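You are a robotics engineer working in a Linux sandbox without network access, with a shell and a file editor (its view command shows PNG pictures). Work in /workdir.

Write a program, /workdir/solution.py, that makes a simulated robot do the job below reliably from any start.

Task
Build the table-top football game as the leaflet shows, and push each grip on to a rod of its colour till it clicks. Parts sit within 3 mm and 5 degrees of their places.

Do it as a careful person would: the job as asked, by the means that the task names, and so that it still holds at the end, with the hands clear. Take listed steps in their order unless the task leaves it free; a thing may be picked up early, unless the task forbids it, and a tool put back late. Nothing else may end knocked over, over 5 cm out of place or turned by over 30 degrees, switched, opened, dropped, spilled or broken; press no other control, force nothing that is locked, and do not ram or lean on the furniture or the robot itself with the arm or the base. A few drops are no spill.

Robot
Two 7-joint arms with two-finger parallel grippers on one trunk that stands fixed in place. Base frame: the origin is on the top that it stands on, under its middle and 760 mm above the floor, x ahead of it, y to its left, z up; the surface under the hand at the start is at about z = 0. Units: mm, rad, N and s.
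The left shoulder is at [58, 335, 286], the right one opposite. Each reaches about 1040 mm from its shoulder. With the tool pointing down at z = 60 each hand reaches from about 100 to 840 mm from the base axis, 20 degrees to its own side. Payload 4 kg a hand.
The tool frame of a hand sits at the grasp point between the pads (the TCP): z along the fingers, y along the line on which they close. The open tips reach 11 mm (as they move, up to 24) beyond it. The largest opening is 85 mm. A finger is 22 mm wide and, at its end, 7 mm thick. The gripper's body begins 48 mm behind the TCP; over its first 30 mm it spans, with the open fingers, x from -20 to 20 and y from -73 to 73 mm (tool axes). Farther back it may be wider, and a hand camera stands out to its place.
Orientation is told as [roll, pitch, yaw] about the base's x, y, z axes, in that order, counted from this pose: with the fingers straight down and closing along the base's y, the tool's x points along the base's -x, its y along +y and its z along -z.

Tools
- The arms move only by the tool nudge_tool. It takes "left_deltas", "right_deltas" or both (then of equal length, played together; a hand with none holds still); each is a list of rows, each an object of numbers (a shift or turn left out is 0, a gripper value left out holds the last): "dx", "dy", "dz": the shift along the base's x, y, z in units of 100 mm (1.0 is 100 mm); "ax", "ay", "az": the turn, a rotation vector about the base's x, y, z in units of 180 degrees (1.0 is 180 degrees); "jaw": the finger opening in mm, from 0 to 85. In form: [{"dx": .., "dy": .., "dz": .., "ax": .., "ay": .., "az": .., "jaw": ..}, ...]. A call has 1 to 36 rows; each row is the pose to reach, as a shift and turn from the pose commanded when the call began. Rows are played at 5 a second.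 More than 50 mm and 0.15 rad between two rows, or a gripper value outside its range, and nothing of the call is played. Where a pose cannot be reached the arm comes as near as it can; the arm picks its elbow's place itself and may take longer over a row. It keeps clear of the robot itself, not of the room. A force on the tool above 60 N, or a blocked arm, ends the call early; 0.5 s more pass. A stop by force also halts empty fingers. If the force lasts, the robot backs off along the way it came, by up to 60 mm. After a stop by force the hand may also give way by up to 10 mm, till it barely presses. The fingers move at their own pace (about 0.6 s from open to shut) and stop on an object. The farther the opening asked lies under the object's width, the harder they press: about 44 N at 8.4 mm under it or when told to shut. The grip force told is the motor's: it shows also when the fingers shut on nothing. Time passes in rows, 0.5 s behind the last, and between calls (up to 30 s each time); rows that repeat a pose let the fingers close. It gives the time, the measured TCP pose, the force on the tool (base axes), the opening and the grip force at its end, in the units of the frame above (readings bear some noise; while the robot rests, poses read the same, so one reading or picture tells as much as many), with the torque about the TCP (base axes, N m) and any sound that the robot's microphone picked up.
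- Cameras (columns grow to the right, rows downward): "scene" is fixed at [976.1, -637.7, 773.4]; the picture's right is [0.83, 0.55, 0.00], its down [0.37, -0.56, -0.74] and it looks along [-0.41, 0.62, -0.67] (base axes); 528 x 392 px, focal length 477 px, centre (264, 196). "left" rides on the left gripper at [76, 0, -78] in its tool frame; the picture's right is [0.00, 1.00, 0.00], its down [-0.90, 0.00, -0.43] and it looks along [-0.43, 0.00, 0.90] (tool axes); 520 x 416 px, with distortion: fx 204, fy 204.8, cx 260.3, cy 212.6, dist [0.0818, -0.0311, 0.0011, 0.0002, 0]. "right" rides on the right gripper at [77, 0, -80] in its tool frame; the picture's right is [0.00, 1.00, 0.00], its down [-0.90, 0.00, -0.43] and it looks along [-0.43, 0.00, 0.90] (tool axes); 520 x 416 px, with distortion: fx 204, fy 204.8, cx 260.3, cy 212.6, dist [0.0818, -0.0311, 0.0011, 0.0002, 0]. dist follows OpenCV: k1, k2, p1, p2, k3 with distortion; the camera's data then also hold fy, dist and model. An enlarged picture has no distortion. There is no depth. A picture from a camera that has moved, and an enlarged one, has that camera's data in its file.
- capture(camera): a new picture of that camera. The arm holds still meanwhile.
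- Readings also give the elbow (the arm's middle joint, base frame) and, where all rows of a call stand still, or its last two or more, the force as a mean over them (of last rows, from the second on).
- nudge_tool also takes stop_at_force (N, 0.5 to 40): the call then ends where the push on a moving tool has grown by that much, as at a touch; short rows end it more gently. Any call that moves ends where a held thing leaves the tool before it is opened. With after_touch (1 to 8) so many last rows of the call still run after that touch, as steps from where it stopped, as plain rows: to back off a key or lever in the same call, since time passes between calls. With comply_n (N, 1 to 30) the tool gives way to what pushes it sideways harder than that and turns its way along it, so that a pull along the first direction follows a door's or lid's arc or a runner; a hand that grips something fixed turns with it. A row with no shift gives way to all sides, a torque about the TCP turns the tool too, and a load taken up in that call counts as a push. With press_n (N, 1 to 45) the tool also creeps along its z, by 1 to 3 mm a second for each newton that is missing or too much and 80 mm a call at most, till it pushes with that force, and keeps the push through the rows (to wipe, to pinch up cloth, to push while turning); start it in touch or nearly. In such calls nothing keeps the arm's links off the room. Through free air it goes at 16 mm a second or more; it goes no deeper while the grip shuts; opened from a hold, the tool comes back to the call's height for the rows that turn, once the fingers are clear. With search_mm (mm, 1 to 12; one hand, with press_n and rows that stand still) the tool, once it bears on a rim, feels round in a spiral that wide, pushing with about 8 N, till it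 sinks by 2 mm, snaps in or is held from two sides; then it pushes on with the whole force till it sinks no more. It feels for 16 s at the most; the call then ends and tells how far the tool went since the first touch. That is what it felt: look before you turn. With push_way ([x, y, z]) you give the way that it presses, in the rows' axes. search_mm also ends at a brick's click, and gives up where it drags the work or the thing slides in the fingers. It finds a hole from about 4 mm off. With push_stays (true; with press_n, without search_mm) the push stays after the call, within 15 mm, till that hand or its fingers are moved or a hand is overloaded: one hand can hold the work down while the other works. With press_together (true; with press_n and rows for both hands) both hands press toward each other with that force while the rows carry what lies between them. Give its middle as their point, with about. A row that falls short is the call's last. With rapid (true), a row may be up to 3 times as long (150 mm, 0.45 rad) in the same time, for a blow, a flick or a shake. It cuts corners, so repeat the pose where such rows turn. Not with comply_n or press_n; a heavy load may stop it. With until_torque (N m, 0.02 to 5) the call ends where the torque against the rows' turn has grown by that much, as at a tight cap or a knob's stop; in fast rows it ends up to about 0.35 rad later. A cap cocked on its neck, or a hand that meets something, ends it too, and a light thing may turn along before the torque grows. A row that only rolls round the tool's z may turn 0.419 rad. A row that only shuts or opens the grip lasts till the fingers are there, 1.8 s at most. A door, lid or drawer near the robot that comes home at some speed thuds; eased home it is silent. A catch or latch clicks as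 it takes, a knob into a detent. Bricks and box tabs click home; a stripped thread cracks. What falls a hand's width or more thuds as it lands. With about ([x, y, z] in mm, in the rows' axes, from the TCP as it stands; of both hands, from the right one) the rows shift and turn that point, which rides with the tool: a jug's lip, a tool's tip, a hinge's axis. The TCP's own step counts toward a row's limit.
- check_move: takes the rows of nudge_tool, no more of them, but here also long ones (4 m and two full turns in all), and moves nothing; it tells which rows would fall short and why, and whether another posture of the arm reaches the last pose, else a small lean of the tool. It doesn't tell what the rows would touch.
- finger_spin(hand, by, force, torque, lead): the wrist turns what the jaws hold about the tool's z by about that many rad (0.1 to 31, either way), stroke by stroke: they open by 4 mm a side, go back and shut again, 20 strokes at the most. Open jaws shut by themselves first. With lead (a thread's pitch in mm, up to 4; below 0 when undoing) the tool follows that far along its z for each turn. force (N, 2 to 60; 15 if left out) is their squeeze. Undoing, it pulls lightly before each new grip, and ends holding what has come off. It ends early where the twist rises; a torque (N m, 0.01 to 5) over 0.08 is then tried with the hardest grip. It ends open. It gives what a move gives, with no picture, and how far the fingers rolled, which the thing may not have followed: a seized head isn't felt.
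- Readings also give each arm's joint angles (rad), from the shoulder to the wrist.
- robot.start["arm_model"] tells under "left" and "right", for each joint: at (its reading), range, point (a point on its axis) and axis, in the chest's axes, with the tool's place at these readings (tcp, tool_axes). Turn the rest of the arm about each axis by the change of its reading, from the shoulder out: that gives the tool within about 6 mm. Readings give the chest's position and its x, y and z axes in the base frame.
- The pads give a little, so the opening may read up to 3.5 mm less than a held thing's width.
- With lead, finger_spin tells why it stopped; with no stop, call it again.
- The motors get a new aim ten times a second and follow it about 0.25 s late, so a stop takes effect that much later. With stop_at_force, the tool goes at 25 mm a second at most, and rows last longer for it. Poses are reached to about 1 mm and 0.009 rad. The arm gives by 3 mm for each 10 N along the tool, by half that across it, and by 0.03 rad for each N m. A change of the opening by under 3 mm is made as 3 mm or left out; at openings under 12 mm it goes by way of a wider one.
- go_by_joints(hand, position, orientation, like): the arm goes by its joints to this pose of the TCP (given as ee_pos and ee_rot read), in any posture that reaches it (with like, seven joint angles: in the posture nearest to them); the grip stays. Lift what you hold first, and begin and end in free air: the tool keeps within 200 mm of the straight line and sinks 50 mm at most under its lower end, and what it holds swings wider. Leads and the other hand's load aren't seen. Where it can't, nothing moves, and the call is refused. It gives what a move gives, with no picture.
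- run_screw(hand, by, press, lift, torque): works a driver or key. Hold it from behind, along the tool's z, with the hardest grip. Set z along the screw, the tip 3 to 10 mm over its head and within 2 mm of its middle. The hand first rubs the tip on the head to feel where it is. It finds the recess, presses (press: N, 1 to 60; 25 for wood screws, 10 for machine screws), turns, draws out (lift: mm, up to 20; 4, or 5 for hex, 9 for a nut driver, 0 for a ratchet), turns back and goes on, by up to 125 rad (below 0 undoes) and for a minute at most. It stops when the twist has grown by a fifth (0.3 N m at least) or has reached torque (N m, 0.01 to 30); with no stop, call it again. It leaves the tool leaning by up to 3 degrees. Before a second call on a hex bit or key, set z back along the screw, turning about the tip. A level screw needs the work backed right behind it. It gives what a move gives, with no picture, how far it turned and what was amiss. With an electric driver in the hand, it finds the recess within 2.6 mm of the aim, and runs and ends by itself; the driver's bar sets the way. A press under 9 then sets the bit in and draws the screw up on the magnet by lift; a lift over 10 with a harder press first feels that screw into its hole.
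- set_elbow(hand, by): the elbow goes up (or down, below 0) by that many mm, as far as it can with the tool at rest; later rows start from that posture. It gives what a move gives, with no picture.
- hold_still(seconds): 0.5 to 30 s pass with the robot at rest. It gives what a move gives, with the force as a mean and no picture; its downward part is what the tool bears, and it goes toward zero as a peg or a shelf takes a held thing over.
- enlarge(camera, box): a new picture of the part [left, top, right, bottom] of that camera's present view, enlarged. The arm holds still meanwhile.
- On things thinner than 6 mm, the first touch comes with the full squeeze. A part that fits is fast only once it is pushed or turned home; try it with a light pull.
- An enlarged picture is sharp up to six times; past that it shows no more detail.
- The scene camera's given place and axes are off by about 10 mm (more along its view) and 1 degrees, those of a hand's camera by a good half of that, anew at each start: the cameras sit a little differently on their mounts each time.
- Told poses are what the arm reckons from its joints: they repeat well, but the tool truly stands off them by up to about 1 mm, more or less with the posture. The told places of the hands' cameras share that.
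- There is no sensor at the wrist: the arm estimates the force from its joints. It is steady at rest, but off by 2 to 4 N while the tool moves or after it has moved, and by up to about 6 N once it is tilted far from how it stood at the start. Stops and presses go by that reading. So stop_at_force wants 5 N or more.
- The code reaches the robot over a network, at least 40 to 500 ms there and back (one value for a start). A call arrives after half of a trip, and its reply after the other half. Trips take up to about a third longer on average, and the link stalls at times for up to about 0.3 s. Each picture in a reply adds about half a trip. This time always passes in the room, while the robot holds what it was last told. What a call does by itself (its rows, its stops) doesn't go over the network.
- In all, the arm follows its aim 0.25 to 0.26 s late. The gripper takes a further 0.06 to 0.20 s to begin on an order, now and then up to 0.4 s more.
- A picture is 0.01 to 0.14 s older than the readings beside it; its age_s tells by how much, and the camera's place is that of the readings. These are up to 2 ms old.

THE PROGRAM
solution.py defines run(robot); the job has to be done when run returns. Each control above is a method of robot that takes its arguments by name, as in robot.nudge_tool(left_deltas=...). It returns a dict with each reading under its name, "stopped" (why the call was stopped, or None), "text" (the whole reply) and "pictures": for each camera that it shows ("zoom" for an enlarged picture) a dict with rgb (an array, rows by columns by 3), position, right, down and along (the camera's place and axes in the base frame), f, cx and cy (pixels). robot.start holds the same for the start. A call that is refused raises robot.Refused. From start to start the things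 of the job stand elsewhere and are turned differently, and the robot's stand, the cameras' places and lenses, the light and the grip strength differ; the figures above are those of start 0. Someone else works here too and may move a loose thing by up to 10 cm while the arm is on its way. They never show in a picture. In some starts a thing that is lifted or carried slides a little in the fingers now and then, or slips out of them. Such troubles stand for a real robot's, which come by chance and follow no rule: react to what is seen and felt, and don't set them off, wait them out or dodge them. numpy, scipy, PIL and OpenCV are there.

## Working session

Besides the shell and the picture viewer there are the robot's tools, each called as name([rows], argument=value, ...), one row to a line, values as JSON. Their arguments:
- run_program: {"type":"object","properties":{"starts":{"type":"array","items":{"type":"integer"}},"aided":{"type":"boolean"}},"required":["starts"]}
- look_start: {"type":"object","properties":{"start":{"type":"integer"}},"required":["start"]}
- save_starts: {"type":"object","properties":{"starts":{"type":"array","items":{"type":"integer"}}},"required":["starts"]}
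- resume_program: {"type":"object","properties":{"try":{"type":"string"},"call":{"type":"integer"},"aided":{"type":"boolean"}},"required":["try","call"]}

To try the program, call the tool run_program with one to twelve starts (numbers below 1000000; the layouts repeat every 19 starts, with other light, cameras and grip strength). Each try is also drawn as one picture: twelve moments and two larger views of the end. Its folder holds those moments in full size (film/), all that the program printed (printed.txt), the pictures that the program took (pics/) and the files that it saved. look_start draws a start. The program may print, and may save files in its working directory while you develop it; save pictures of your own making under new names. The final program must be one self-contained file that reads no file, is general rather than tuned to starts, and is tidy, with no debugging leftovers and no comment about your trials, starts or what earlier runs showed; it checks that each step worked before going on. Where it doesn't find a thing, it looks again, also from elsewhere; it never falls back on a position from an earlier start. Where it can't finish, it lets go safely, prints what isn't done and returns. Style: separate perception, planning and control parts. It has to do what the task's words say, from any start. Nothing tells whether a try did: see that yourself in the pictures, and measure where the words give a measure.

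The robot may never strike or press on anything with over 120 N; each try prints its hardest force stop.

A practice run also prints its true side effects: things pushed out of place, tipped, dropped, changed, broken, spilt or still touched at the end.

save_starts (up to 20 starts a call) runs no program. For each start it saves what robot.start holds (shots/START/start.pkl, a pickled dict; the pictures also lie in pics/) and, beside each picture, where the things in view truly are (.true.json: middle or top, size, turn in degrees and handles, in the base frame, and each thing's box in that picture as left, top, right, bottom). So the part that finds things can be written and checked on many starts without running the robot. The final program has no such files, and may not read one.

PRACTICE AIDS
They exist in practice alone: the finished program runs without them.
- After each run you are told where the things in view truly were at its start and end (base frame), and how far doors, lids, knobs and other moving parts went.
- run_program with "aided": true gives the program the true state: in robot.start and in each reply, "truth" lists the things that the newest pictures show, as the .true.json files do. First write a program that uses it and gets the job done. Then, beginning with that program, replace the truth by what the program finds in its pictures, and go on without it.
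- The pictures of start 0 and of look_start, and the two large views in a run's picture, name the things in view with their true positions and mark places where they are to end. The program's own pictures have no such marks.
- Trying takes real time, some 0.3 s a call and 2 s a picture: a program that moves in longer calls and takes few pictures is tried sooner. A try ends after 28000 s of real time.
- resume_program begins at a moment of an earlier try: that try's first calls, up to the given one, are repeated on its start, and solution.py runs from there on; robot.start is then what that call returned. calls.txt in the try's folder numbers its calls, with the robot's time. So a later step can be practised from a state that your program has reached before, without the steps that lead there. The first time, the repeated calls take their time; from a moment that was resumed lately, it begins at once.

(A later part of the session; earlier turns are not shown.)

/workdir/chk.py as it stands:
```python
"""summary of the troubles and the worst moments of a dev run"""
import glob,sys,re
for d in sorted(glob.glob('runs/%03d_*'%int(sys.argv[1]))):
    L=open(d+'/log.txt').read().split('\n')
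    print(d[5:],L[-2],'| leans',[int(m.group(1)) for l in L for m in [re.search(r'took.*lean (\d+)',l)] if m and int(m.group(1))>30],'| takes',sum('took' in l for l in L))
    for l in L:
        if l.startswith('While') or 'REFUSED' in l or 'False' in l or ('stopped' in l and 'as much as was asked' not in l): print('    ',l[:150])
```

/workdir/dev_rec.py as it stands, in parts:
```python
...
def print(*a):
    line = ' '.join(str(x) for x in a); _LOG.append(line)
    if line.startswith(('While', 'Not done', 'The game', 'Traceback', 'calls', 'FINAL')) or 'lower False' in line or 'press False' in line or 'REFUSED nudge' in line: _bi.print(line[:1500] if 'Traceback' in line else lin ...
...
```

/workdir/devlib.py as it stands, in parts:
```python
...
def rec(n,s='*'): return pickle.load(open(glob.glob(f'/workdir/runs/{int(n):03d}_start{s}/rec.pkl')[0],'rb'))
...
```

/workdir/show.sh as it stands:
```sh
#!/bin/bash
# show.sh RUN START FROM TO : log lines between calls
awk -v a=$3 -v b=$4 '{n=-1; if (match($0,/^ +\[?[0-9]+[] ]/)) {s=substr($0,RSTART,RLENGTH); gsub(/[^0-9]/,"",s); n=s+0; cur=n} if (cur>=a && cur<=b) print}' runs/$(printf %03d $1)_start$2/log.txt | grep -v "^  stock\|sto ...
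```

run_program(starts=[80,88,89,90,91,76], aided=true)

```text
start 80: the program ran to its end; ended at 1520 s after 711 calls; force stops 0; side effects: none; picture: runs/034_start80/film.png
truly, at the start (base frame, mm): football game case middle [495.0, -389.0, 41.0], turned 45.0 degrees; red defence rod middle [186.0, -572.0, 34.0], turned 51.0 degrees; blue attack rod middle [228.0, -489.0, 34.0], turned -129.0 degrees; red attack rod middle [158.0, -607.0, 34.0], turned 51.0 degrees; blue defence rod middle [199.0, -524.0, 34.0], turned -129.0 degrees; goal middle [584.0, -3.0, 21.0], turned 45.0 degrees; side rail middle [693.0, -258.0, 6.0], turned 132.0 degrees; red end bar middle [776.0, -200.0, 6.0], turned 126.0 degrees; goal middle [652.0, 30.0, 21.0], turned 52.0 degrees; side rail middle [689.0, -195.0, 6.0], turned 135.0 degrees; blue end bar middle [828.0, -152.0, 6.0], turned 140.0 degrees; red grip middle [597.0, -528.0, 8.0], turned 37.0 degrees; blue grip middle [270.0, -436.0, 8.0], turned -135.0 degrees; red grip middle [535.0, -572.0, 8.0], turned 25.0 degrees; blue grip middle [396.0, -311.0, 8.0], turned -102.0 degrees; rod holder middle [193.0, -548.0, 23.0], turned 51.0 degrees
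truly, at the end (base frame, mm): football game case middle [495.0, -389.0, 41.0], turned 45.0 degrees; red defence rod middle [439.0, -460.0, 40.0], turned 45.0 degrees; blue attack rod middle [467.0, -403.0, 40.0], turned -135.0 degrees; red attack rod middle [524.0, -374.0, 40.0], turned 45.0 degrees; blue defence rod middle [551.0, -318.0, 40.0], turned -135.0 degrees; goal middle [387.0, -497.0, 33.0], turned -135.0 degrees; side rail middle [552.0, -445.0, 60.0], turned 45.0 degrees; red end bar middle [394.0, -490.0, 72.0], turned -45.0 degrees; goal middle [603.0, -281.0, 33.0], turned 45.0 degrees; side rail middle [439.0, -333.0, 60.0], turned 45.0 degrees; blue end bar middle [597.0, -287.0, 72.0], turned 135.0 degrees; red grip middle [521.0, -542.0, 49.0], turned 45.0 degrees; blue grip middle [384.0, -321.0, 49.0], turned -135.0 degrees; red grip middle [607.0, -457.0, 49.0], turned 45.0 degrees; blue grip middle [469.0, -235.0, 49.0], turned -135.0 degrees; rod holder middle [193.0, -548.0, 23.0], turned 51.0 degrees
While fitting the side rail: the fingers did not get hold of the side rail.
While fitting the side rail: the right hand did not get to [ 605. -179.   71.]: stopped in
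While fitting the red end bar: the right hand did not get to [ 451. -433.  230.]: stopped 
The game is built.
calls 711 cpu 291

start 88: the program ran to its end; ended at 3177 s after 1060 calls; force stops 0; side effects: none; picture: runs/034_start88/film.png
truly, at the start (base frame, mm): football game case middle [495.0, -318.0, 41.0], turned 45.0 degrees; red defence rod middle [258.0, -591.0, 34.0], turned 35.0 degrees; blue attack rod middle [320.0, -522.0, 34.0], turned -145.0 degrees; red attack rod middle [221.0, -616.0, 34.0], turned 35.0 degrees; blue defence rod middle [283.0, -548.0, 34.0], turned -145.0 degrees; goal middle [596.0, 67.0, 21.0], turned 47.0 degrees; side rail middle [644.0, -177.0, 6.0], turned 133.0 degrees; red end bar middle [796.0, -136.0, 6.0], turned 130.0 degrees; goal middle [717.0, 60.0, 21.0], turned 35.0 degrees; side rail middle [628.0, -51.0, 6.0], turned 132.0 degrees; blue end bar middle [842.0, -65.0, 6.0], turned 141.0 degrees; red grip middle [524.0, -470.0, 8.0], turned 32.0 degrees; blue grip middle [278.0, -362.0, 8.0], turned -133.0 degrees; red grip middle [478.0, -511.0, 8.0], turned 52.0 degrees; blue grip middle [330.0, -290.0, 8.0], turned -165.0 degrees; football game leaflet middle [307.0, -91.0, 133.0], turned 47.0 degrees
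truly, at the end (base frame, mm): football game case middle [495.0, -318.0, 41.0], turned 45.0 degrees; red defence rod middle [258.0, -591.0, 34.0], turned 35.0 degrees; blue attack rod middle [320.0, -522.0, 34.0], turned -145.0 degrees; red attack rod middle [221.0, -616.0, 34.0], turned 35.0 degrees; blue defence rod middle [283.0, -548.0, 34.0], turned -145.0 degrees; goal middle [200.0, 75.0, 17.0], turned -40.0 degrees; side rail middle [644.0, -177.0, 6.0], turned 133.0 degrees; red end bar middle [796.0, -136.0, 6.0], turned 130.0 degrees; goal middle [388.0, -427.0, 33.0], turned -135.0 degrees; side rail middle [627.0, -52.0, 6.0], turned 133.0 degrees; blue end bar middle [842.0, -65.0, 6.0], turned 141.0 degrees; red grip middle [499.0, 150.0, 8.0], turned 135.0 degrees; blue grip middle [278.0, -362.0, 8.0], turned -133.0 degrees; red grip middle [478.0, -511.0, 8.0], turned 52.0 degrees; blue grip middle [330.0, -290.0, 8.0], turned -165.0 degrees; rod holder middle [271.0, -569.0, 23.0], turned 35.0 degrees
While fitting the goal: the fingers did not get hold of the goal.
While gathering fallen parts: the right hand has no clear way to [149. 125.  99.].
While gathering fallen parts: the right hand has no clear way to [155. 120.  98.].
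While gathering fallen parts: the right hand has no clear way to [149. 125.  99.].
While fitting the goal: the part is not to be found.
While fitting the goal: the part is not to be found.
While fitting the goal: the part is not to be found.
While fitting the goal: the part is not to be found.
While gathering fallen parts: the right hand has no clear way to [155. 119.  99.].
While gathering fallen parts: the right hand has no clear way to [149. 125.  99.].
While fitting the goal: the part is not to be found.
Not done: fitting the goal; fitting the red defence rod; fitting the red attack rod; fitti
calls 1060 cpu 922

start 89: the program ran to its end; ended at 1423 s after 594 calls; force stops 0; side effects: none; picture: runs/034_start89/film.png
truly, at the start (base frame, mm): football game case middle [461.0, -305.0, 41.0], turned -42.0 degrees; red defence rod middle [200.0, -530.0, 34.0], turned 54.0 degrees; blue attack rod middle [238.0, -446.0, 34.0], turned -126.0 degrees; red attack rod middle [173.0, -566.0, 34.0], turned 54.0 degrees; blue defence rod middle [211.0, -482.0, 34.0], turned -126.0 degrees; goal middle [607.0, 33.0, 21.0], turned 66.0 degrees; side rail middle [622.0, -123.0, 6.0], turned 135.0 degrees; red end bar middle [756.0, -113.0, 6.0], turned 132.0 degrees; goal middle [555.0, 103.0, 21.0], turned 42.0 degrees; side rail middle [658.0, -100.0, 6.0], turned 133.0 degrees; blue end bar middle [802.0, -71.0, 6.0], turned 142.0 degrees; red grip middle [381.0, -479.0, 8.0], turned 39.0 degrees; blue grip middle [304.0, -348.0, 8.0], turned -135.0 degrees; red grip middle [445.0, -463.0, 8.0], turned 37.0 degrees; blue grip middle [272.0, -288.0, 8.0], turned -136.0 degrees; football game leaflet middle [245.0, -68.0, 133.0], turned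 45.0 degrees
truly, at the end (base frame, mm): football game case middle [461.0, -305.0, 41.0], turned -42.0 degrees; red defence rod middle [386.0, -253.0, 40.0], turned -42.0 degrees; blue attack rod middle [445.0, -278.0, 40.0], turned 138.0 degrees; red attack rod middle [477.0, -333.0, 40.0], turned -41.0 degrees; blue defence rod middle [535.0, -357.0, 40.0], turned 139.0 degrees; goal middle [347.0, -204.0, 33.0], turned 139.0 degrees; side rail middle [514.0, -245.0, 60.0], turned 138.0 degrees; red end bar middle [355.0, -210.0, 72.0], turned 48.0 degrees; goal middle [576.0, -406.0, 33.0], turned -42.0 degrees; side rail middle [409.0, -365.0, 60.0], turned -42.0 degrees; blue end bar middle [569.0, -399.0, 72.0], turned 48.0 degrees; red grip middle [400.0, -420.0, 49.0], turned -41.0 degrees; blue grip middle [612.0, -269.0, 49.0], turned 139.0 degrees; red grip middle [309.0, -340.0, 49.0], turned -42.0 degrees; blue grip middle [522.0, -190.0, 49.0], turned 138.0 degrees
While gathering fallen parts: the side rail is not where it was.
The game is built.
calls 594 cpu 271

start 90: the program ran to its end; ended at 981 s after 471 calls; force stops 0; side effects: none; picture: runs/034_start90/film.png
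truly, at the start (base frame, mm): football game case middle [525.0, -25.0, 41.0], turned 90.0 degrees; red defence rod middle [436.0, -367.0, 34.0], turned 90.0 degrees; blue attack rod middle [416.0, -277.0, 34.0], turned -90.0 degrees; red attack rod middle [436.0, -412.0, 34.0], turned 90.0 degrees; blue defence rod middle [416.0, -322.0, 34.0], turned -90.0 degrees; goal middle [298.0, 260.0, 21.0], turned 55.0 degrees; side rail middle [571.0, 190.0, 6.0], turned 176.0 degrees; red end bar middle [615.0, 324.0, 6.0], turned 179.0 degrees; goal middle [387.0, 352.0, 21.0], turned 80.0 degrees; side rail middle [564.0, 248.0, 6.0], turned -179.0 degrees; blue end bar middle [605.0, 396.0, 6.0], turned -176.0 degrees; red grip middle [663.0, -139.0, 8.0], turned 104.0 degrees; blue grip middle [392.0, -103.0, 8.0], turned -88.0 degrees; red grip middle [694.0, -221.0, 8.0], turned 90.0 degrees; blue grip middle [368.0, -159.0, 8.0], turned -100.0 degrees; rod holder middle [426.0, -344.0, 23.0], turned 90.0 degrees
truly, at the end (base frame, mm): football game case middle [525.0, -25.0, 41.0], turned 90.0 degrees; red defence rod middle [536.0, -115.0, 40.0], turned 90.0 degrees; blue attack rod middle [516.0, -55.0, 40.0], turned -90.0 degrees; red attack rod middle [536.0, 5.0, 40.0], turned 91.0 degrees; blue defence rod middle [515.0, 65.0, 40.0], turned -89.0 degrees; goal middle [526.0, -178.0, 33.0], turned -90.0 degrees; side rail middle [606.0, -25.0, 60.0], turned -90.0 degrees; red end bar middle [525.0, -168.0, 72.0], turned 0.0 degrees; goal middle [525.0, 128.0, 33.0], turned 90.0 degrees; side rail middle [445.0, -25.0, 60.0], turned 90.0 degrees; blue end bar middle [525.0, 118.0, 72.0], turned -180.0 degrees; red grip middle [653.0, 6.0, 49.0],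 turned 91.0 degrees; blue grip middle [399.0, -55.0, 49.0], turned -90.0 degrees; red grip middle [653.0, -115.0, 49.0], turned 90.0 degrees; blue grip middle [398.0, 64.0, 49.0], turned -89.0 degrees
  lower False [-0.13  0.72 28.33] [ 0.6 -2.1 -2.7]
The game is built.
calls 471 cpu 154

start 91: the program ran to its end; ended at 1019 s after 508 calls; force stops 0; side effects: none; picture: runs/034_start91/film.png
truly, at the start (base frame, mm): football game case middle [495.0, -389.0, 41.0], turned 45.0 degrees; red defence rod middle [176.0, -573.0, 34.0], turned 31.0 degrees; blue attack rod middle [243.0, -509.0, 34.0], turned -149.0 degrees; red attack rod middle [137.0, -596.0, 34.0], turned 31.0 degrees; blue defence rod middle [204.0, -533.0, 34.0], turned -149.0 degrees; goal middle [669.0, -117.0, 21.0], turned 42.0 degrees; side rail middle [666.0, -212.0, 6.0], turned 127.0 degrees; red end bar middle [796.0, -233.0, 6.0], turned 128.0 degrees; goal middle [738.0, -84.0, 21.0], turned 50.0 degrees; side rail middle [628.0, -457.0, 6.0], turned -145.0 degrees; blue end bar middle [858.0, -166.0, 6.0], turned 134.0 degrees; red grip middle [500.0, -599.0, 8.0], turned 33.0 degrees; blue grip middle [332.0, -363.0, 8.0], turned -133.0 degrees; red grip middle [425.0, -663.0, 8.0], turned 47.0 degrees; blue grip middle [308.0, -403.0, 8.0], turned -141.0 degrees; rod holder middle [190.0, -553.0, 23.0], turned 31.0 degrees
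truly, at the end (base frame, mm): football game case middle [495.0, -389.0, 41.0], turned 45.0 degrees; red defence rod middle [439.0, -461.0, 40.0], turned 45.0 degrees; blue attack rod middle [467.0, -404.0, 40.0], turned -135.0 degrees; red attack rod middle [523.0, -375.0, 40.0], turned 45.0 degrees; blue defence rod middle [550.0, -318.0, 40.0], turned -135.0 degrees; goal middle [387.0, -498.0, 33.0], turned -135.0 degrees; side rail middle [551.0, -445.0, 60.0], turned 45.0 degrees; red end bar middle [393.0, -490.0, 72.0], turned -45.0 degrees; goal middle [603.0, -281.0, 33.0], turned 45.0 degrees; side rail middle [438.0, -333.0, 60.0], turned -135.0 degrees; blue end bar middle [596.0, -288.0, 72.0], turned 135.0 degrees; red grip middle [607.0, -457.0, 49.0], turned 45.0 degrees; blue grip middle [468.0, -236.0, 49.0], turned -135.0 degrees; red grip middle [521.0, -544.0, 49.0], turned 45.0 degrees; blue grip middle [385.0, -321.0, 49.0], turned -135.0 degrees; rod holder middle [190.0, -553.0, 23.0], turned 31.0 degrees
  press False 0 4 8 11 1
The game is built.
calls 508 cpu 170

start 76: the program ran to its end; ended at 1062 s after 442 calls; force stops 0; side effects: none; picture: runs/034_start76/film.png
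truly, at the start (base frame, mm): football game case middle [525.0, 25.0, 41.0], turned 90.0 degrees; red defence rod middle [443.0, -338.0, 34.0], turned 96.0 degrees; blue attack rod middle [414.0, -251.0, 34.0], turned -84.0 degrees; red attack rod middle [447.0, -383.0, 34.0], turned 96.0 degrees; blue defence rod middle [418.0, -296.0, 34.0], turned -84.0 degrees; goal middle [334.0, 385.0, 21.0], turned 104.0 degrees; side rail middle [684.0, 91.0, 6.0], turned -74.0 degrees; red end bar middle [599.0, 367.0, 6.0], turned 174.0 degrees; goal middle [438.0, 404.0, 21.0], turned 79.0 degrees; side rail middle [530.0, 311.0, 6.0], turned 178.0 degrees; blue end bar middle [607.0, 428.0, 6.0], turned -171.0 degrees; red grip middle [700.0, -101.0, 8.0], turned 97.0 degrees; blue grip middle [403.0, -161.0, 8.0], turned -83.0 degrees; red grip middle [668.0, -196.0, 8.0], turned 80.0 degrees; blue grip middle [371.0, -40.0, 8.0], turned -79.0 degrees; rod holder middle [431.0, -317.0, 23.0], turned 96.0 degrees
truly, at the end (base frame, mm): football game case middle [525.0, 25.0, 41.0], turned 90.0 degrees; red defence rod middle [535.0, -65.0, 40.0], turned 90.0 degrees; blue attack rod middle [514.0, -4.0, 40.0], turned -90.0 degrees; red attack rod middle [535.0, 55.0, 40.0], turned 89.0 degrees; blue defence rod middle [515.0, 115.0, 40.0], turned -91.0 degrees; goal middle [526.0, 178.0, 33.0], turned 90.0 degrees; side rail middle [445.0, 25.0, 60.0], turned -90.0 degrees; red end bar middle [524.0, -118.0, 72.0], turned 180.0 degrees; goal middle [524.0, -127.0, 33.0], turned -90.0 degrees; side rail middle [605.0, 24.0, 60.0], turned 90.0 degrees; blue end bar middle [526.0, 168.0, 72.0], turned 180.0 degrees; red grip middle [652.0, -66.0, 49.0], turned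 90.0 degrees; blue grip middle [398.0, 117.0, 49.0], turned -91.0 degrees; red grip middle [652.0, 54.0, 49.0], turned 89.0 degrees; blue grip middle [397.0, -4.0, 49.0], turned -90.0 degrees
The game is built.
calls 442 cpu 157
```

```bash
cd /workdir; python3 chk.py 34; ./show.sh 34 88 0 260 200 | grep -v "^ *[0-9]* best_from" | head -120
```

```text
034_start76 calls 442 cpu 157 | leans [] | takes 14
034_start80 calls 711 cpu 291 | leans [35, 45] | takes 20
     While fitting the side rail: the fingers did not get hold of the side rail.
        [281 nudge_tool] stopped in row 6 (right hand): the held thing left the tool; the commanded pose is now the measured one | stopped in row 6 (right 
     While fitting the side rail: the right hand did not get to [ 605. -179.   71.]: stopped in row 6 (right hand): the held thing left the tool; the comma
        [413 nudge_tool] stopped in row 5 (right hand): the held thing left the tool; the commanded pose is now the measured one | heard: thud / stopped in
     While fitting the red end bar: the right hand did not get to [ 451. -433.  230.]: stopped in row 5 (right hand): the held thing left the tool; the com
034_start88 calls 1060 cpu 922 | leans [] | takes 3
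     While fitting the goal: the fingers did not get hold of the goal.
        [205] REFUSED go_by_joints it found no way there; nothing moved
     While gathering fallen parts: the right hand has no clear way to [149. 125.  99.].
        [293] REFUSED go_by_joints it found no way there; nothing moved
     While gathering fallen parts: the right hand has no clear way to [155. 120.  98.].
        [399] REFUSED go_by_joints it found no way there; nothing moved
     While gathering fallen parts: the right hand has no clear way to [149. 125.  99.].
     While fitting the goal: the part is not to be found.
     While fitting the goal: the part is not to be found.
     While fitting the goal: the part is not to be found.
     While fitting the goal: the part is not to be found.
        [875] REFUSED go_by_joints it found no way there; nothing moved
     While gathering fallen parts: the right hand has no clear way to [155. 119.  99.].
        [967] REFUSED go_by_joints it found no way there; nothing moved
     While gathering fallen parts: the right hand has no clear way to [149. 125.  99.].
     While fitting the goal: the part is not to be found.
034_start89 calls 594 cpu 271 | leans [] | takes 17
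     While gathering fallen parts: the side rail is not where it was.
034_start90 calls 471 cpu 154 | leans [] | takes 16
       lower False [-0.13  0.72 28.33] [ 0.6 -2.1 -2.7]
034_start91 calls 508 cpu 170 | leans [45] | takes 16
       press False 0 4 8 11 1
 mount [10.32 -1.93 -3.07 6.28 -2.93 1.2 ] miss 2.2 (-2.1 -1.8 0.1|-0.0)
 mount [0.22 1.72 7.58 7. 7.97 5.87] miss 1.5 (-0.5 -2.2 -0.1|-0.0)
 36 refind_case case s0.99 v1.00 d[ 0.2 -0.6 -0.2 0. 0.1 -1. ] err(-0.3 -2.2 -0.2|-0.0)
== making room round the case call 54 t 147
 took right cost 0.2 lean 0 open +14 width 15.7 to [500. 150. 8.]
 71 check_load red grip s0.91 v0.43 d[-0.2 0.2 0. 0. -0.1 -0.1] err(0.5 -1.2 -0.3|-0.2)
 lower True [ 0.5 0.01 -0.7 ] [ 0. -0.2 1.6]
== fitting the goal call 76 t 222
 [79 nudge_tool] stopped in row 20 (right hand): the force on the tool changed by as much as was asked; the commanded pose now lies on the row's line, as far along as the tool got | stopped in row 20 
While fitting the goal: the fingers did not get hold of the goal.
 89 refind_case case s0.99 v1.00 d[ 0.2 -0.5 -0. -0. 0.2 1. ] err(-0.7 -2.1 -0.0|-0.0)
 129 spots goal [array([650., -17., 25.]), array([642., -3., 71.]), array([ 868., -375., 20.])]
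 [147] stray goal views 6 s0.77 at [650. -18. 16.] up [-1. -0.01 0. ] true [(649.0, -17.0, 17.0, 90)] 36s
== gathering fallen parts call 147 t 394
 took right cost 0.2 lean 1 open +14 width 64.1 to [200. 75. 17.]
 155 check_load goal s0.72 v0.86 d[ 1.3 0.3 1. 0. 2.3 -0. ] err(0.3 0.5 -0.4|0.1 tilt 92)
 lower True [ 0.23 -0.54 0.2 ] [0. 1. 3.7]
 [176] stray goal views 4 s0.78 at [200. 73. 17.] up [-1. -0.01 0.01] true [(200.0, 75.0, 17.0, 90)] 27s
 [205] REFUSED go_by_joints it found no way there; nothing moved
While gathering fallen parts: the right hand has no clear way to [149. 125. 99.].
 213 refind_case case s0.99 v1.00 d[ 0.2 -0.5 0. -0. 0.1 1. ] err(-0.7 -2.1 0.0|-0.0)
 254 spots goal [array([180., 71., 32.]), array([208., 98., 31.]), array([ 282., -693., 64.])]
```

View /workdir/runs/034_start88/film.png

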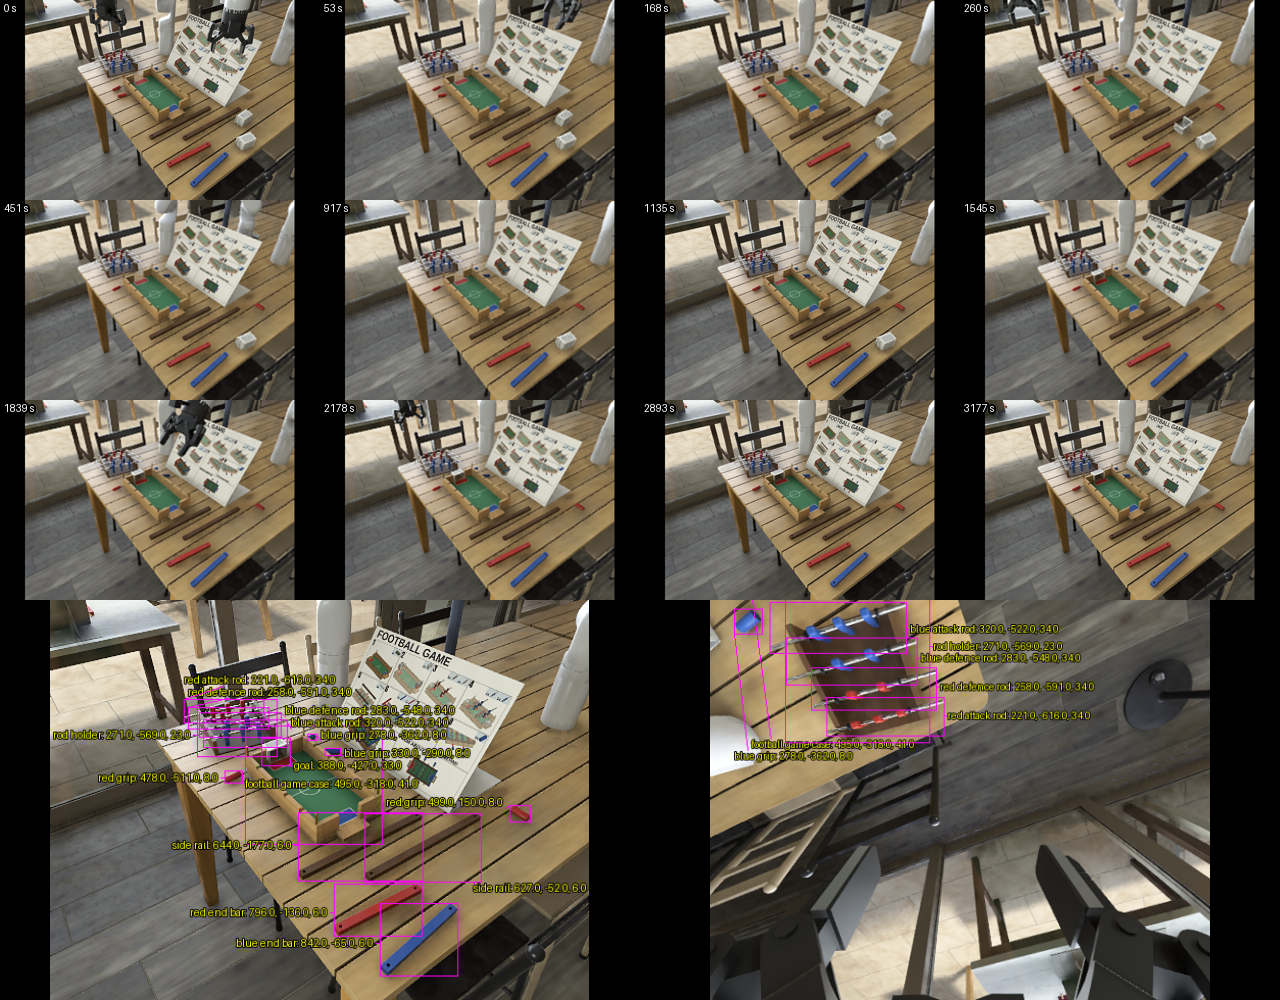

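```bash
cd /workdir; export OMP_NUM_THREADS=1; python3 - <<'E'
from devlib import *
R=rec(34,88)
for k in range(76,90):
    n,kw,r=R['log'][k-1]
    if isinstance(r,str): continue
    g=[(t['centre'],t['tilt']) for t in r.get('truth',[]) if t['name']=='goal']
    print(' ',k,n,r['stopped'] and 'stop',r.get('right_ee_pos'),r.get('right_ft_force'),r.get('right_width'),g)
print(R['log'][78][2]['text'][:600])
for k in range(196,208):
    n,kw,r=R['log'][k-1]
    print(k,n,kw.get('hand'),[x for x in kw if 'deltas' in x], np.round(kw.get('position',[0])), np.round(kw.get('like',[0]),2), r if isinstance(r,str) else (np.round(r['right_ee_pos']),np.round(r['right_elbow'])))
E
./show.sh 34 88 260 1060 200 | grep -v "^ *[0-9]* best_from\|refind" | head -70; cat src/f_arm.py; cat src/e_hstray.py
```

```text
  76 nudge_tool None [499.7, 150.6, 120.3] [1.5, 1.6, -0.2] 84.8 [([596.0, 67.0, 21.0], 0), ([717.0, 60.0, 21.0], 0)]
  77 nudge_tool None [604.8, 76.5, 131.2] [-2.2, 3.7, 1.7] 84.8 [([596.0, 67.0, 21.0], 0), ([717.0, 60.0, 21.0], 0)]
  78 enlarge None None None None [([596.0, 67.0, 21.0], 0), ([717.0, 60.0, 21.0], 0)]
  79 nudge_tool stop [609.6, 78.7, 54.1] [-1.4, 1.4, -2.5] 68.8 [([650.0, -15.0, 19.0], 90), ([717.0, 60.0, 21.0], 0)]
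  80 nudge_tool None [609.6, 79.0, 54.8] [0.2, 1.9, -0.2] 68.8 [([649.0, -17.0, 17.0], 90), ([717.0, 60.0, 21.0], 0)]
  81 nudge_tool None [608.0, 79.9, 150.9] [0.7, -0.3, -1.3] 68.8 [([649.0, -17.0, 17.0], 90), ([717.0, 60.0, 21.0], 0)]
  82 nudge_tool None [608.1, 79.7, 150.6] [0.8, -0.3, -1.3] 84.8 [([649.0, -17.0, 17.0], 90), ([717.0, 60.0, 21.0], 0)]
  83 go_by_joints None [686.0, -314.5, 245.2] [-0.8, 2.3, 0.4] 84.8 [([649.0, -17.0, 17.0], 90), ([717.0, 60.0, 21.0], 0)]
  84 go_by_joints None [514.2, -641.8, 321.7] [1.2, 0.8, 0.7] 84.8 [([649.0, -17.0, 17.0], 90), ([717.0, 60.0, 21.0], 0)]
  85 go_by_joints None [216.9, -766.7, 379.7] [-0.4, 2.7, 2.3] 84.8 [([649.0, -17.0, 17.0], 90), ([717.0, 60.0, 21.0], 0)]
  86 capture None None None None [([649.0, -17.0, 17.0], 90), ([717.0, 60.0, 21.0], 0)]
  87 go_by_joints None [410.5, -592.0, 357.4] [0.4, 2.4, -0.5] 84.8 [([649.0, -17.0, 17.0], 90), ([717.0, 60.0, 21.0], 0)]
  88 go_by_joints None [481.2, -354.3, 345.2] [-0.5, 1.8, -2.0] 84.8 [([649.0, -17.0, 17.0], 90), ([717.0, 60.0, 21.0], 0)]
  89 enlarge None None None None [([649.0, -17.0, 17.0], 90), ([717.0, 60.0, 21.0], 0)]
time: 232.6
left_ee_pos: [221.4, 767.3, 379.9]
left_ee_rot: [0.0, 0.0, 2.771]
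left_ft_force: [-0.1, 0.0, 0.2]
left_torque: [0.19, -0.15, 0.01]
left_width: 85.1
left_gripper_force: 0.1
left_joint angles: [-1.395, 0.386, -0.284, 1.159, 0.106, 1.611, 1.503]
left_elbow: [82.0, 486.0, 676.0]
right_ee_pos: [609.6, 78.7, 54.1]
right_ee_rot: [0.014, 0.009, -2.325]
right_ft_force: [-1.4, 1.4, -2.5]
right_torque: [-0.12, -0.16, -0.14]
right_width: 68.8
right_gripper_force: 0.1
right_joint angles: [0.48, 1.201, -0.565, 0.731, 0.559, 1.302, -0.047]
right_elbow: [409.8, -155.0, 440.9]
right joints allow a 
196 go_by_joints right [] [ 677. -423.  569.] [ 0.08  0.4   0.04  0.76  0.43  1.39 -0.96] (array([ 677., -422.,  568.]), array([ 220., -318.,  675.]))
197 go_by_joints right [] [ 668. -289.  520.] [ 0.27  0.4  -0.02  0.87  0.46  1.41 -1.21] (array([ 668., -290.,  520.]), array([ 219., -289.,  673.]))
198 go_by_joints right [] [ 627. -166.  474.] [ 0.46  0.41 -0.08  0.97  0.5   1.42 -1.46] (array([ 627., -166.,  474.]), array([ 207., -258.,  673.]))
199 go_by_joints right [] [559. -60. 432.] [ 0.65  0.41 -0.14  1.07  0.53  1.43 -1.71] (array([558., -60., 432.]), array([ 194., -231.,  672.]))
200 go_by_joints right [] [471.  22. 395.] [ 0.85  0.42 -0.2   1.18  0.57  1.45 -1.96] (array([471.,  22., 395.]), array([ 172., -204.,  672.]))
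201 go_by_joints right [] [371.  77. 362.] [ 1.04  0.42 -0.26  1.28  0.6   1.46 -2.21] (array([371.,  77., 361.]), array([ 147., -185.,  671.]))
202 go_by_joints right [] [268. 105. 333.] [ 1.23  0.42 -0.32  1.39  0.64  1.48 -2.46] (array([268., 105., 334.]), array([ 120., -170.,  671.]))
203 go_by_joints right [] [230. 123. 245.] [ 1.42  0.63 -0.12  1.32  0.51  1.5  -2.46] (array([230., 122., 244.]), array([ 98., -87., 627.]))
204 go_by_joints right [] [188. 129. 166.] [ 1.62  0.83  0.09  1.25  0.38  1.52 -2.46] (array([188., 128., 166.]), array([ 47., -19., 569.]))
205 go_by_joints right [] [148. 126. 100.] [ 1.82  1.03  0.3   1.19  0.26  1.54 -2.46] it found no way there; nothing moved
206 nudge_tool None ['right_deltas'] [0] [0] (array([ 197., -130.,  392.]), array([  82., -290.,  704.]))
207 go_by_joints right [] [ 365. -248.  384.] [ 0.29  0.2  -0.11  1.43  0.14  1.79 -0.59] (array([ 365., -248.,  384.]), array([ 141., -308.,  698.]))
 [269] stray goal views 5 s0.81 at [200. 73. 17.] up [-1. 0.01 0. ] true [(200.0, 75.0, 17.0, 90)] 33s
== gathering fallen parts call 269 t 743
 [293] REFUSED go_by_joints it found no way there; nothing moved
While gathering fallen parts: the right hand has no clear way to [155. 120. 98.].
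 359 spots goal [array([207., 92., 34.]), array([174., 64., 28.]), array([ 232., -630., 55.])]
 [373] stray goal views 4 s0.74 at [200. 73. 17.] up [-1. 0. 0.01] true [(200.0, 75.0, 17.0, 90)] 29s
== gathering fallen parts call 373 t 1006
 [399] REFUSED go_by_joints it found no way there; nothing moved
While gathering fallen parts: the right hand has no clear way to [149. 125. 99.].
 468 spots goal [array([ 379., -602., 57.]), array([ 312., -663., 55.]), array([ 997., -408., 94.])]
 [483] stray goal views 6 s0.16 at [ 332. -657. 87.] up [-0.67 0.53 -0.52] true [(200.0, 75.0, 17.0, 90)] 22s
 [496] stray goal views 6 s0.14 at [ 311. -651. 124.] up [-0.78 0.61 0.11] true [(200.0, 75.0, 17.0, 90)] 25s
 [508] stray goal views 4 None true [(717.0, 60.0, 21.0, 0)] 0s
== fitting the goal call 508 t 1410
 took right cost 1.9 lean 24 open +14 width 54.7 to [ 388. -428. 33.]
 517 check_case case s0.97 v0.36 d[-0. -0.2 -0.7 -0. 0. 0.1] err(-0.7 -2.5 -0.8|-0.0)
 519 check_load goal s0.67 v0.64 d[ 0.1 0.3 0.9 0. 1.9 -0.2] err(0.8 1.8 0.2|-0.0)
 lower True [-0.05 -0.47 0.48] [0.7 1.8 6.5]
 525 sits goal s0.98 v0.97 d[-0.2 0.4 -0. -0. 0. 0.1] err(0.6 1.4 -0.7|0.0)
== fitting the goal call 525 t 1452
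While fitting the goal: the part is not to be found.
 577 spots goal [array([ 62., -774., 92.]), array([ 344., -778., 27.]), array([ 316., -612., 53.])]
 [592] stray goal views 6 s0.19 at [ 39. -767. 110.] up [-0.76 0.63 -0.17] true [(388.0, -427.0, 33.0, 0)] 25s
 [605] stray goal views 6 None true [(388.0, -427.0, 33.0, 0)] 0s
 [618] stray goal views 6 s0.16 at [ 321. -612. 114.] up [-0.7 0.51 0.5 ] true [(388.0, -427.0, 33.0, 0)] 24s
== fitting the goal call 618 t 1714
While fitting the goal: the part is not to be found.
 665 spots goal [array([ 273., -686., 56.]), array([ 321., -597., 54.]), array([ 314., -670., 53.])]
 [679] stray goal views 6 s0.19 at [ 297. -651. 129.] up [-0.31 -0.09 -0.95] true [(388.0, -427.0, 33.0, 0)] 38s
 [692] stray goal views 6 s0.13 at [ 314. -659. 76.] up [-0.1 -0.99 -0.04] true [(388.0, -427.0, 33.0, 0)] 23s
 [705] stray goal views 6 s0.20 at [ 302. -640. 129.] up [0.76 0.52 0.38] true [(388.0, -427.0, 33.0, 0)] 39s
== fitting the goal call 705 t 2030
While fitting the goal: the part is not to be found.
 750 spots goal [array([ 278., -687., 67.]), array([ 237., -635., 57.]), array([ 295., -640., 60.])]
 [764] stray goal views 6 s0.21 at [ 291. -654. 135.] up [-0.83 -0.03 -0.55] true [(388.0, -427.0, 33.0, 0)] 35s
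 [777] stray goal views 6 s0.21 at [ 297. -644. 138.] up [-0.16 -0.08 -0.98] true [(388.0, -427.0, 33.0, 0)] 36s
 [790] stray goal views 6 s0.13 at [ 273. -703. 43.] up [-0.6 0.21 -0.77] true [(388.0, -427.0, 33.0, 0)] 36s
== fitting the goal call 790 t 2360
While fitting the goal: the part is not to be found.
 836 spots goal [array([207., 93., 34.]), array([177., 61., 32.]), array([ 280., -687., 65.])]
 [850] stray goal views 4 s0.73 at [200. 73. 17.] up [-1. 0. -0.] true [(200.0, 75.0, 17.0, 90)] 25s
== gathering fallen parts call 850 t 2538
 [875] REFUSED go_by_joints it found no way there; nothing moved
While gathering fallen parts: the right hand has no clear way to [155. 119. 99.].
 927 spots goal [array([208., 92., 34.]), array([170., 67., 26.]), array([ 274., -689., 55.])]
 [941] stray goal views 4 s0.75 at [200. 73. 17.] up [-1. 0. 0.] true [(200.0, 75.0, 17.0, 90)] 27s
== gathering fallen parts call 941 t 2788
 [967] REFUSED go_by_joints it found no way there; nothing moved
While gathering fallen parts: the right hand has no clear way to [149. 125. 99.].
 1018 spots goal [array([ 993., -406., 94.]), array([ 380., -602., 58.]), array([ 312., -663., 56.])]
 [1032] stray goal views 4 None true [(388.0, -427.0, 33.0, 0)] 0s
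 [1046] stray goal views 6 s0.13 at [ 329. -664. 89.] up [-1. -0.03 0.03] true [(388.0, -427.0, 33.0, 0)] 28s
 [1059] stray goal views 6 s0.16 at [ 312. -650. 118.] up [ 0.5 0.73 -0.47] true [(388.0, -427.0, 33.0, 0)] 23s
== fitting the goal call 1059 t 3146
While fitting the goal: the part is not to be found.
Not done: fitting the goal; fitting the red defence rod; fitting the red attack rod; fitting the blue attack rod; fitting the blue defence rod; checking the rods; fitting the side rail; fitting the si
calls 1060 cpu 922
# ======================================================================================
# Planning
# ======================================================================================

class Arm:
    """The kinematics of one arm. All methods take many postures or poses at once."""

    MARGINS = np.array([0.2, 0.2, 0.2, 0.1, 0.25, 0.12, 0.2])  # kept to the joints' ends
    LEAST_BEND = {3: 0.45, 5: 0.25}  # elbow and wrist are not stretched further than this
    LENGTH = 790.0  # from the shoulder to the wrist, at the most
    SWIVELS = (-0.3, 0.3, -0.9, 0.9)  # readings of the third joint, the best first

    def __init__(self, model, start):
        chest = pose(np.array(start["chest axes"]).T, start["chest position"])
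        self.known = np.array(model["at"])
        self.low, self.high = np.array(model["range"]).T + [self.MARGINS, -self.MARGINS]
        for joint, bend in self.LEAST_BEND.items():
            self.low[joint] = bend
        self.points = apply(chest, model["point"])
        self.axes = unit(np.array(model["axis"]) @ chest[:3, :3].T)
        self.tool = chest @ pose(np.array(model["tool_axes"]).T, model["tcp"])
        self.wrist = apply(inverse(self.tool), self.points[5])
        self.shoulder = self.points[1]

    def forward(self, postures):
        """The joints' points and axes, and the tool's pose."""
        rotation, offset = np.tile(np.eye(3), (len(postures), 1, 1)), 0.0
        points, axes = [], []
        for point, axis, angles in zip(self.points, self.axes, (postures - self.known).T):
            points.append(rotation @ point + offset)
            axes.append(rotation @ axis)
            rotation = rotation @ Rotation.from_rotvec(np.outer(angles, axis)).as_matrix()
            offset = points[-1] - rotation @ point
        frames = np.tile(np.eye(4), (len(postures), 1, 1))
        frames[:, :3, :3], frames[:, :3, 3] = rotation, offset
        return np.stack(points, 1), np.stack(axes, 1), frames @ self.tool

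    def solve(self, tools, swivels):
        """Postures with the elbow up that reach the poses, and which of them are fit for use."""
        wrists = tools[:, :3, :3] @ self.wrist + tools[:, :3, 3]
        postures = np.tile([0, 0.6, 0, 1.4, 0, 0, 0.0], (len(tools), 1))
        postures[:, 2] = swivels
        points, axes, _ = self.forward(postures)
        postures[:, 0] = self._angle(points[:, 5] - self.shoulder, wrists - self.shoulder, axes[:, 0])
        for _ in range(10):
            points, axes, _ = self.forward(postures)
            miss = wrists - points[:, 5]
            rates = np.cross(axes, points[:, 5:6] - points)[:, [0, 1, 3]]
            normal = rates @ rates.transpose(0, 2, 1) + 50 * np.eye(3)
            step = np.linalg.solve(normal, rates @ miss[..., None])[..., 0]
            postures[:, [0, 1, 3]] += step / np.maximum(1, np.abs(step).max(1, keepdims=True) / 0.5)
        last_axis = tools[:, :3, :3] @ (self.tool[:3, :3].T @ self.axes[6])
        axes = self.forward(postures)[1]
        hinge = unit(np.cross(axes[:, 6], last_axis))
        postures[:, 4] = self._angle(axes[:, 5], hinge, axes[:, 4])
        postures[:, 5] = self._angle(axes[:, 6], last_axis, hinge)
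        postures[:, 6] = self._angle(self.forward(postures)[2][:, :3, 0], tools[:, :3, 0], last_axis)
        return postures, (np.linalg.norm(miss, axis=1) < 1) & (self.slack(postures) > 0)

    def slack(self, postures):
        """How far the nearest joint is from the end of its working range."""
        return np.minimum(postures - self.low, self.high - postures).min(-1)

    def spheres(self, postures):
        """Centres and radii of spheres that cover the links up to the gripper."""
        points = self.forward(postures)[0]
        links = [(1, 3, 9, 50), (3, 5, 8, 44), (5, 6, 5, 40)]
        centres = np.concatenate([np.linspace(points[:, a], points[:, b], count, axis=1) for a, b, count, _ in links], 1)
        return centres, np.concatenate([np.full(count, radius) for _, _, count, radius in links])

    @staticmethod
    def _angle(start, end, axis):
        """The turn about an axis that takes one direction to another."""
        start, end = (v - axis * (v * axis).sum(1, keepdims=True) for v in (start, end))
        return np.arctan2((np.cross(start, end) * axis).sum(1), (start * end).sum(1))


# ---- Finding a part that has fallen, however it lies -------------------------------------


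def patches(thing, colour):
    """Convex solids that take in what a known thing shows of a colour."""
    if thing.kind is CASE and colour in ("red", "blue"):
        return [apply(thing.pose @ turn(Z, 180 * (colour == "red")), corners((107, 140), (-34, 34), [FLOOR_Z]))]
    return [box.corners() for box in thing.boxes()] if thing.kind is LEAFLET or thing.kind.colour == colour else []


def carve(views, colour, known, points):
    """Those points that have a colour in nearly all views that show them, where no known thing accounts for it."""
    solids, cover = [solid for thing in known for solid in patches(thing, colour)], boxes_of(known)
    layers = [view.mask(lit(colour)) & ~view.hidden & ~view.cover(solids, 2.5) for view in views]
    points = points[sum(view.sample(layer, points).astype(int) for view, layer in zip(views, layers)) >= 2]
    for box in cover:
        points = points[box.distance(points) > 2.5]
    shown = [view.shows(points, cover) for view in views]
    ayes = sum(seen & view.sample(layer, points) for view, layer, seen in zip(views, layers, shown))
    noes = sum(seen & ~view.sample(view.mask(colour), points) for view, seen in zip(views, shown))
    return points[ayes >= 2 + 3 * noes]


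def stray_spots(views, kind, known, area):
    """Places in or near an area where something unknown has a kind's colour, the likeliest first."""
    low, high = area.min(0) - 100, area.max(0) + 100
    cloud = carve(views, kind.colour, known, lattice((*low, 5), (*high, 110), (4, 4, 6)))
    spots, reach = [], kind.size.max() / 2 + 10
    while len(cloud) > 8 and len(spots) < 3:
        tree = cKDTree(cloud)
        densest = cloud[tree.query_ball_point(cloud, 14, return_length=True).argmax()]
        members = tree.query_ball_point(densest, 2 * reach if kind in STRIPS else min(reach, 100))
        spots.append(cloud[members].mean(0))
        cloud = np.delete(cloud, members, 0)
    return spots


def stray_guesses(kind, cloud):
    """Poses in which a thing fills a cloud of points well without sticking out of it, the best first."""
    random = np.random.default_rng(0)
    solids = [solid.points for solid in kind.solids if solid.colour == kind.colour]
    volumes = np.array([np.ptp(points, axis=0).prod() for points in solids])
    body = np.vstack([random.dirichlet(np.full(len(points), 1.5 / len(points)), int(64 * share)) @ points
                      for points, share in zip(solids, volumes / volumes.sum())])
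    tree, sample = cKDTree(cloud), cloud[random.choice(len(cloud), 60)]

    def misfits(poses):
        outside = tree.query(spread(poses, body), distance_upper_bound=15)[0]
        unfilled = np.min([box.distance(spread(np.linalg.inv(poses), sample)) for box in kind.boxes], 0)
        return outside.clip(0, 15).mean(1) + 0.5 * unfilled.clip(0, 15).mean(1)

    rotations = Rotation.random(6000, random_state=0).as_matrix()
    poses = np.array([pose(rotation, cloud.mean(0) - rotation @ body.mean(0)) for rotation in rotations])
    poses = poses[np.argsort(misfits(poses))[:48]]
    for size in 0.8 ** np.arange(12):
        steps = random.normal(size=(30, 6)) * size * np.r_[kind.size[0] / 15 + 3, 6, 6, 0.4, [12 / kind.size[0]] * 2]
        trials = poses[:, None] @ np.array([np.eye(4)] + [from_vector(step) for step in steps])
        poses = trials[np.arange(len(poses)), misfits(trials.reshape(-1, 4, 4)).reshape(len(poses), -1).argmin(1)]
    guesses = []
    for where in poses[np.argsort(misfits(poses))]:
        where = face_up(kind, where @ turn(Z, 180 * (where[:3, 0].sum() < 0)))
        if all(max(np.divide(apart(where, other), (6, 18))) > 1 for other in guesses):
            guesses.append(where)
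    return guesses[:8]


def look_alikes(where):
    """The other poses of a goal that fill about the same space as one, and those in which it rests on a face there."""
    frame = shift(*where[:3, 3]) @ turn(Z, heading(where[:3, 1]) + 90)
    resting = [frame @ turn(Z, spin) @ turn(Y, tip) for spin in (0, 180) for tip in range(0, 360, 90) if abs(where[2, 1]) < 0.5]
    return resting + [where @ turn(axis, 180) for axis in (X, Y, Z)] + [where @ turn(Y, 90), where @ turn(Y, -90)]


def face_up(kind, where):
    """Of the poses in which a thing looks the same, the one in which it is most nearly upright."""
    if kind in GRIPS:
        return where @ turn(X, np.degrees(np.arctan2(-where[2, 1], where[2, 2])))
    return where @ turn(X, 180) if kind in STRIPS and where[2, 2] < 0 else where


def long_end(views, where, cover):
    """Above 0 if the views show a rod's long end where the pose has it, below 0 if they show it at the other side."""
    votes = 0.0
    for view, end in itertools.product(views, (1, -1)):
        axis = apply(where, np.outer(end * np.arange(110, 122.0), X))
        band = axis[:, None] + np.arange(-10, 10.1, 0.5)[:, None] * unit(np.cross(where[:3, 0], view.eye - axis[0]))
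        if view.shows(band[:, 8:33].reshape(-1, 3), cover).all():
            red, _, blue = np.log(view.read(view.image, view.project(band)[0]).mean(0) + 8).T
            cool = ndimage.uniform_filter1d(blue - red, 7)  # steel is cooler in colour than the wood on both sides of it
            ridge = np.max(cool[15:26] - np.maximum(cool[3:14], cool[27:38]))
            votes += end * np.clip((ridge - 0.12) / 0.1, -1, 1)
    return votes


def find_stray(views, kind, known, expected):
    """The best fit of a part that lies in any attitude near where it is expected; None if nothing is there."""
    spot, reach = expected[:3, 3], 0.7 * kind.size.max() + 30
    cloud = carve(views, kind.colour, known, lattice((*(spot[:2] - reach), 3), (*(spot[:2] + reach), 150), np.full(3, 3.0)))
    if len(cloud) < 20:
        return None
    cover = boxes_of(known)

    def refined(guess, reaches):
        return fit(views, kind, guess, anywhere(guess), cover, reaches)

    def ranked(fits, guesses):
        return sorted(fits + [refined(guess, (6, 3, 1.5)) for guess in guesses], key=lambda found: -found.support)

    guesses = stray_guesses(kind, cloud)
    fits = ranked([], [expected] + guesses)
    if kind is GOAL:
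        fits = ranked(fits, look_alikes(guesses[0]))
        fits = ranked(fits, look_alikes(fits[0].pose))
    guesses = [face_up(kind, found.pose) for found in fits[:3]]
    if kind in RODS:
        guesses = [guess @ turn(Z, 180 * (long_end(views, guess, cover) < 0)) for guess in guesses]
    return max((refined(guess, (3, 1.5, 0.8, 0.6)) for guess in guesses), key=lambda found: found.support)
```

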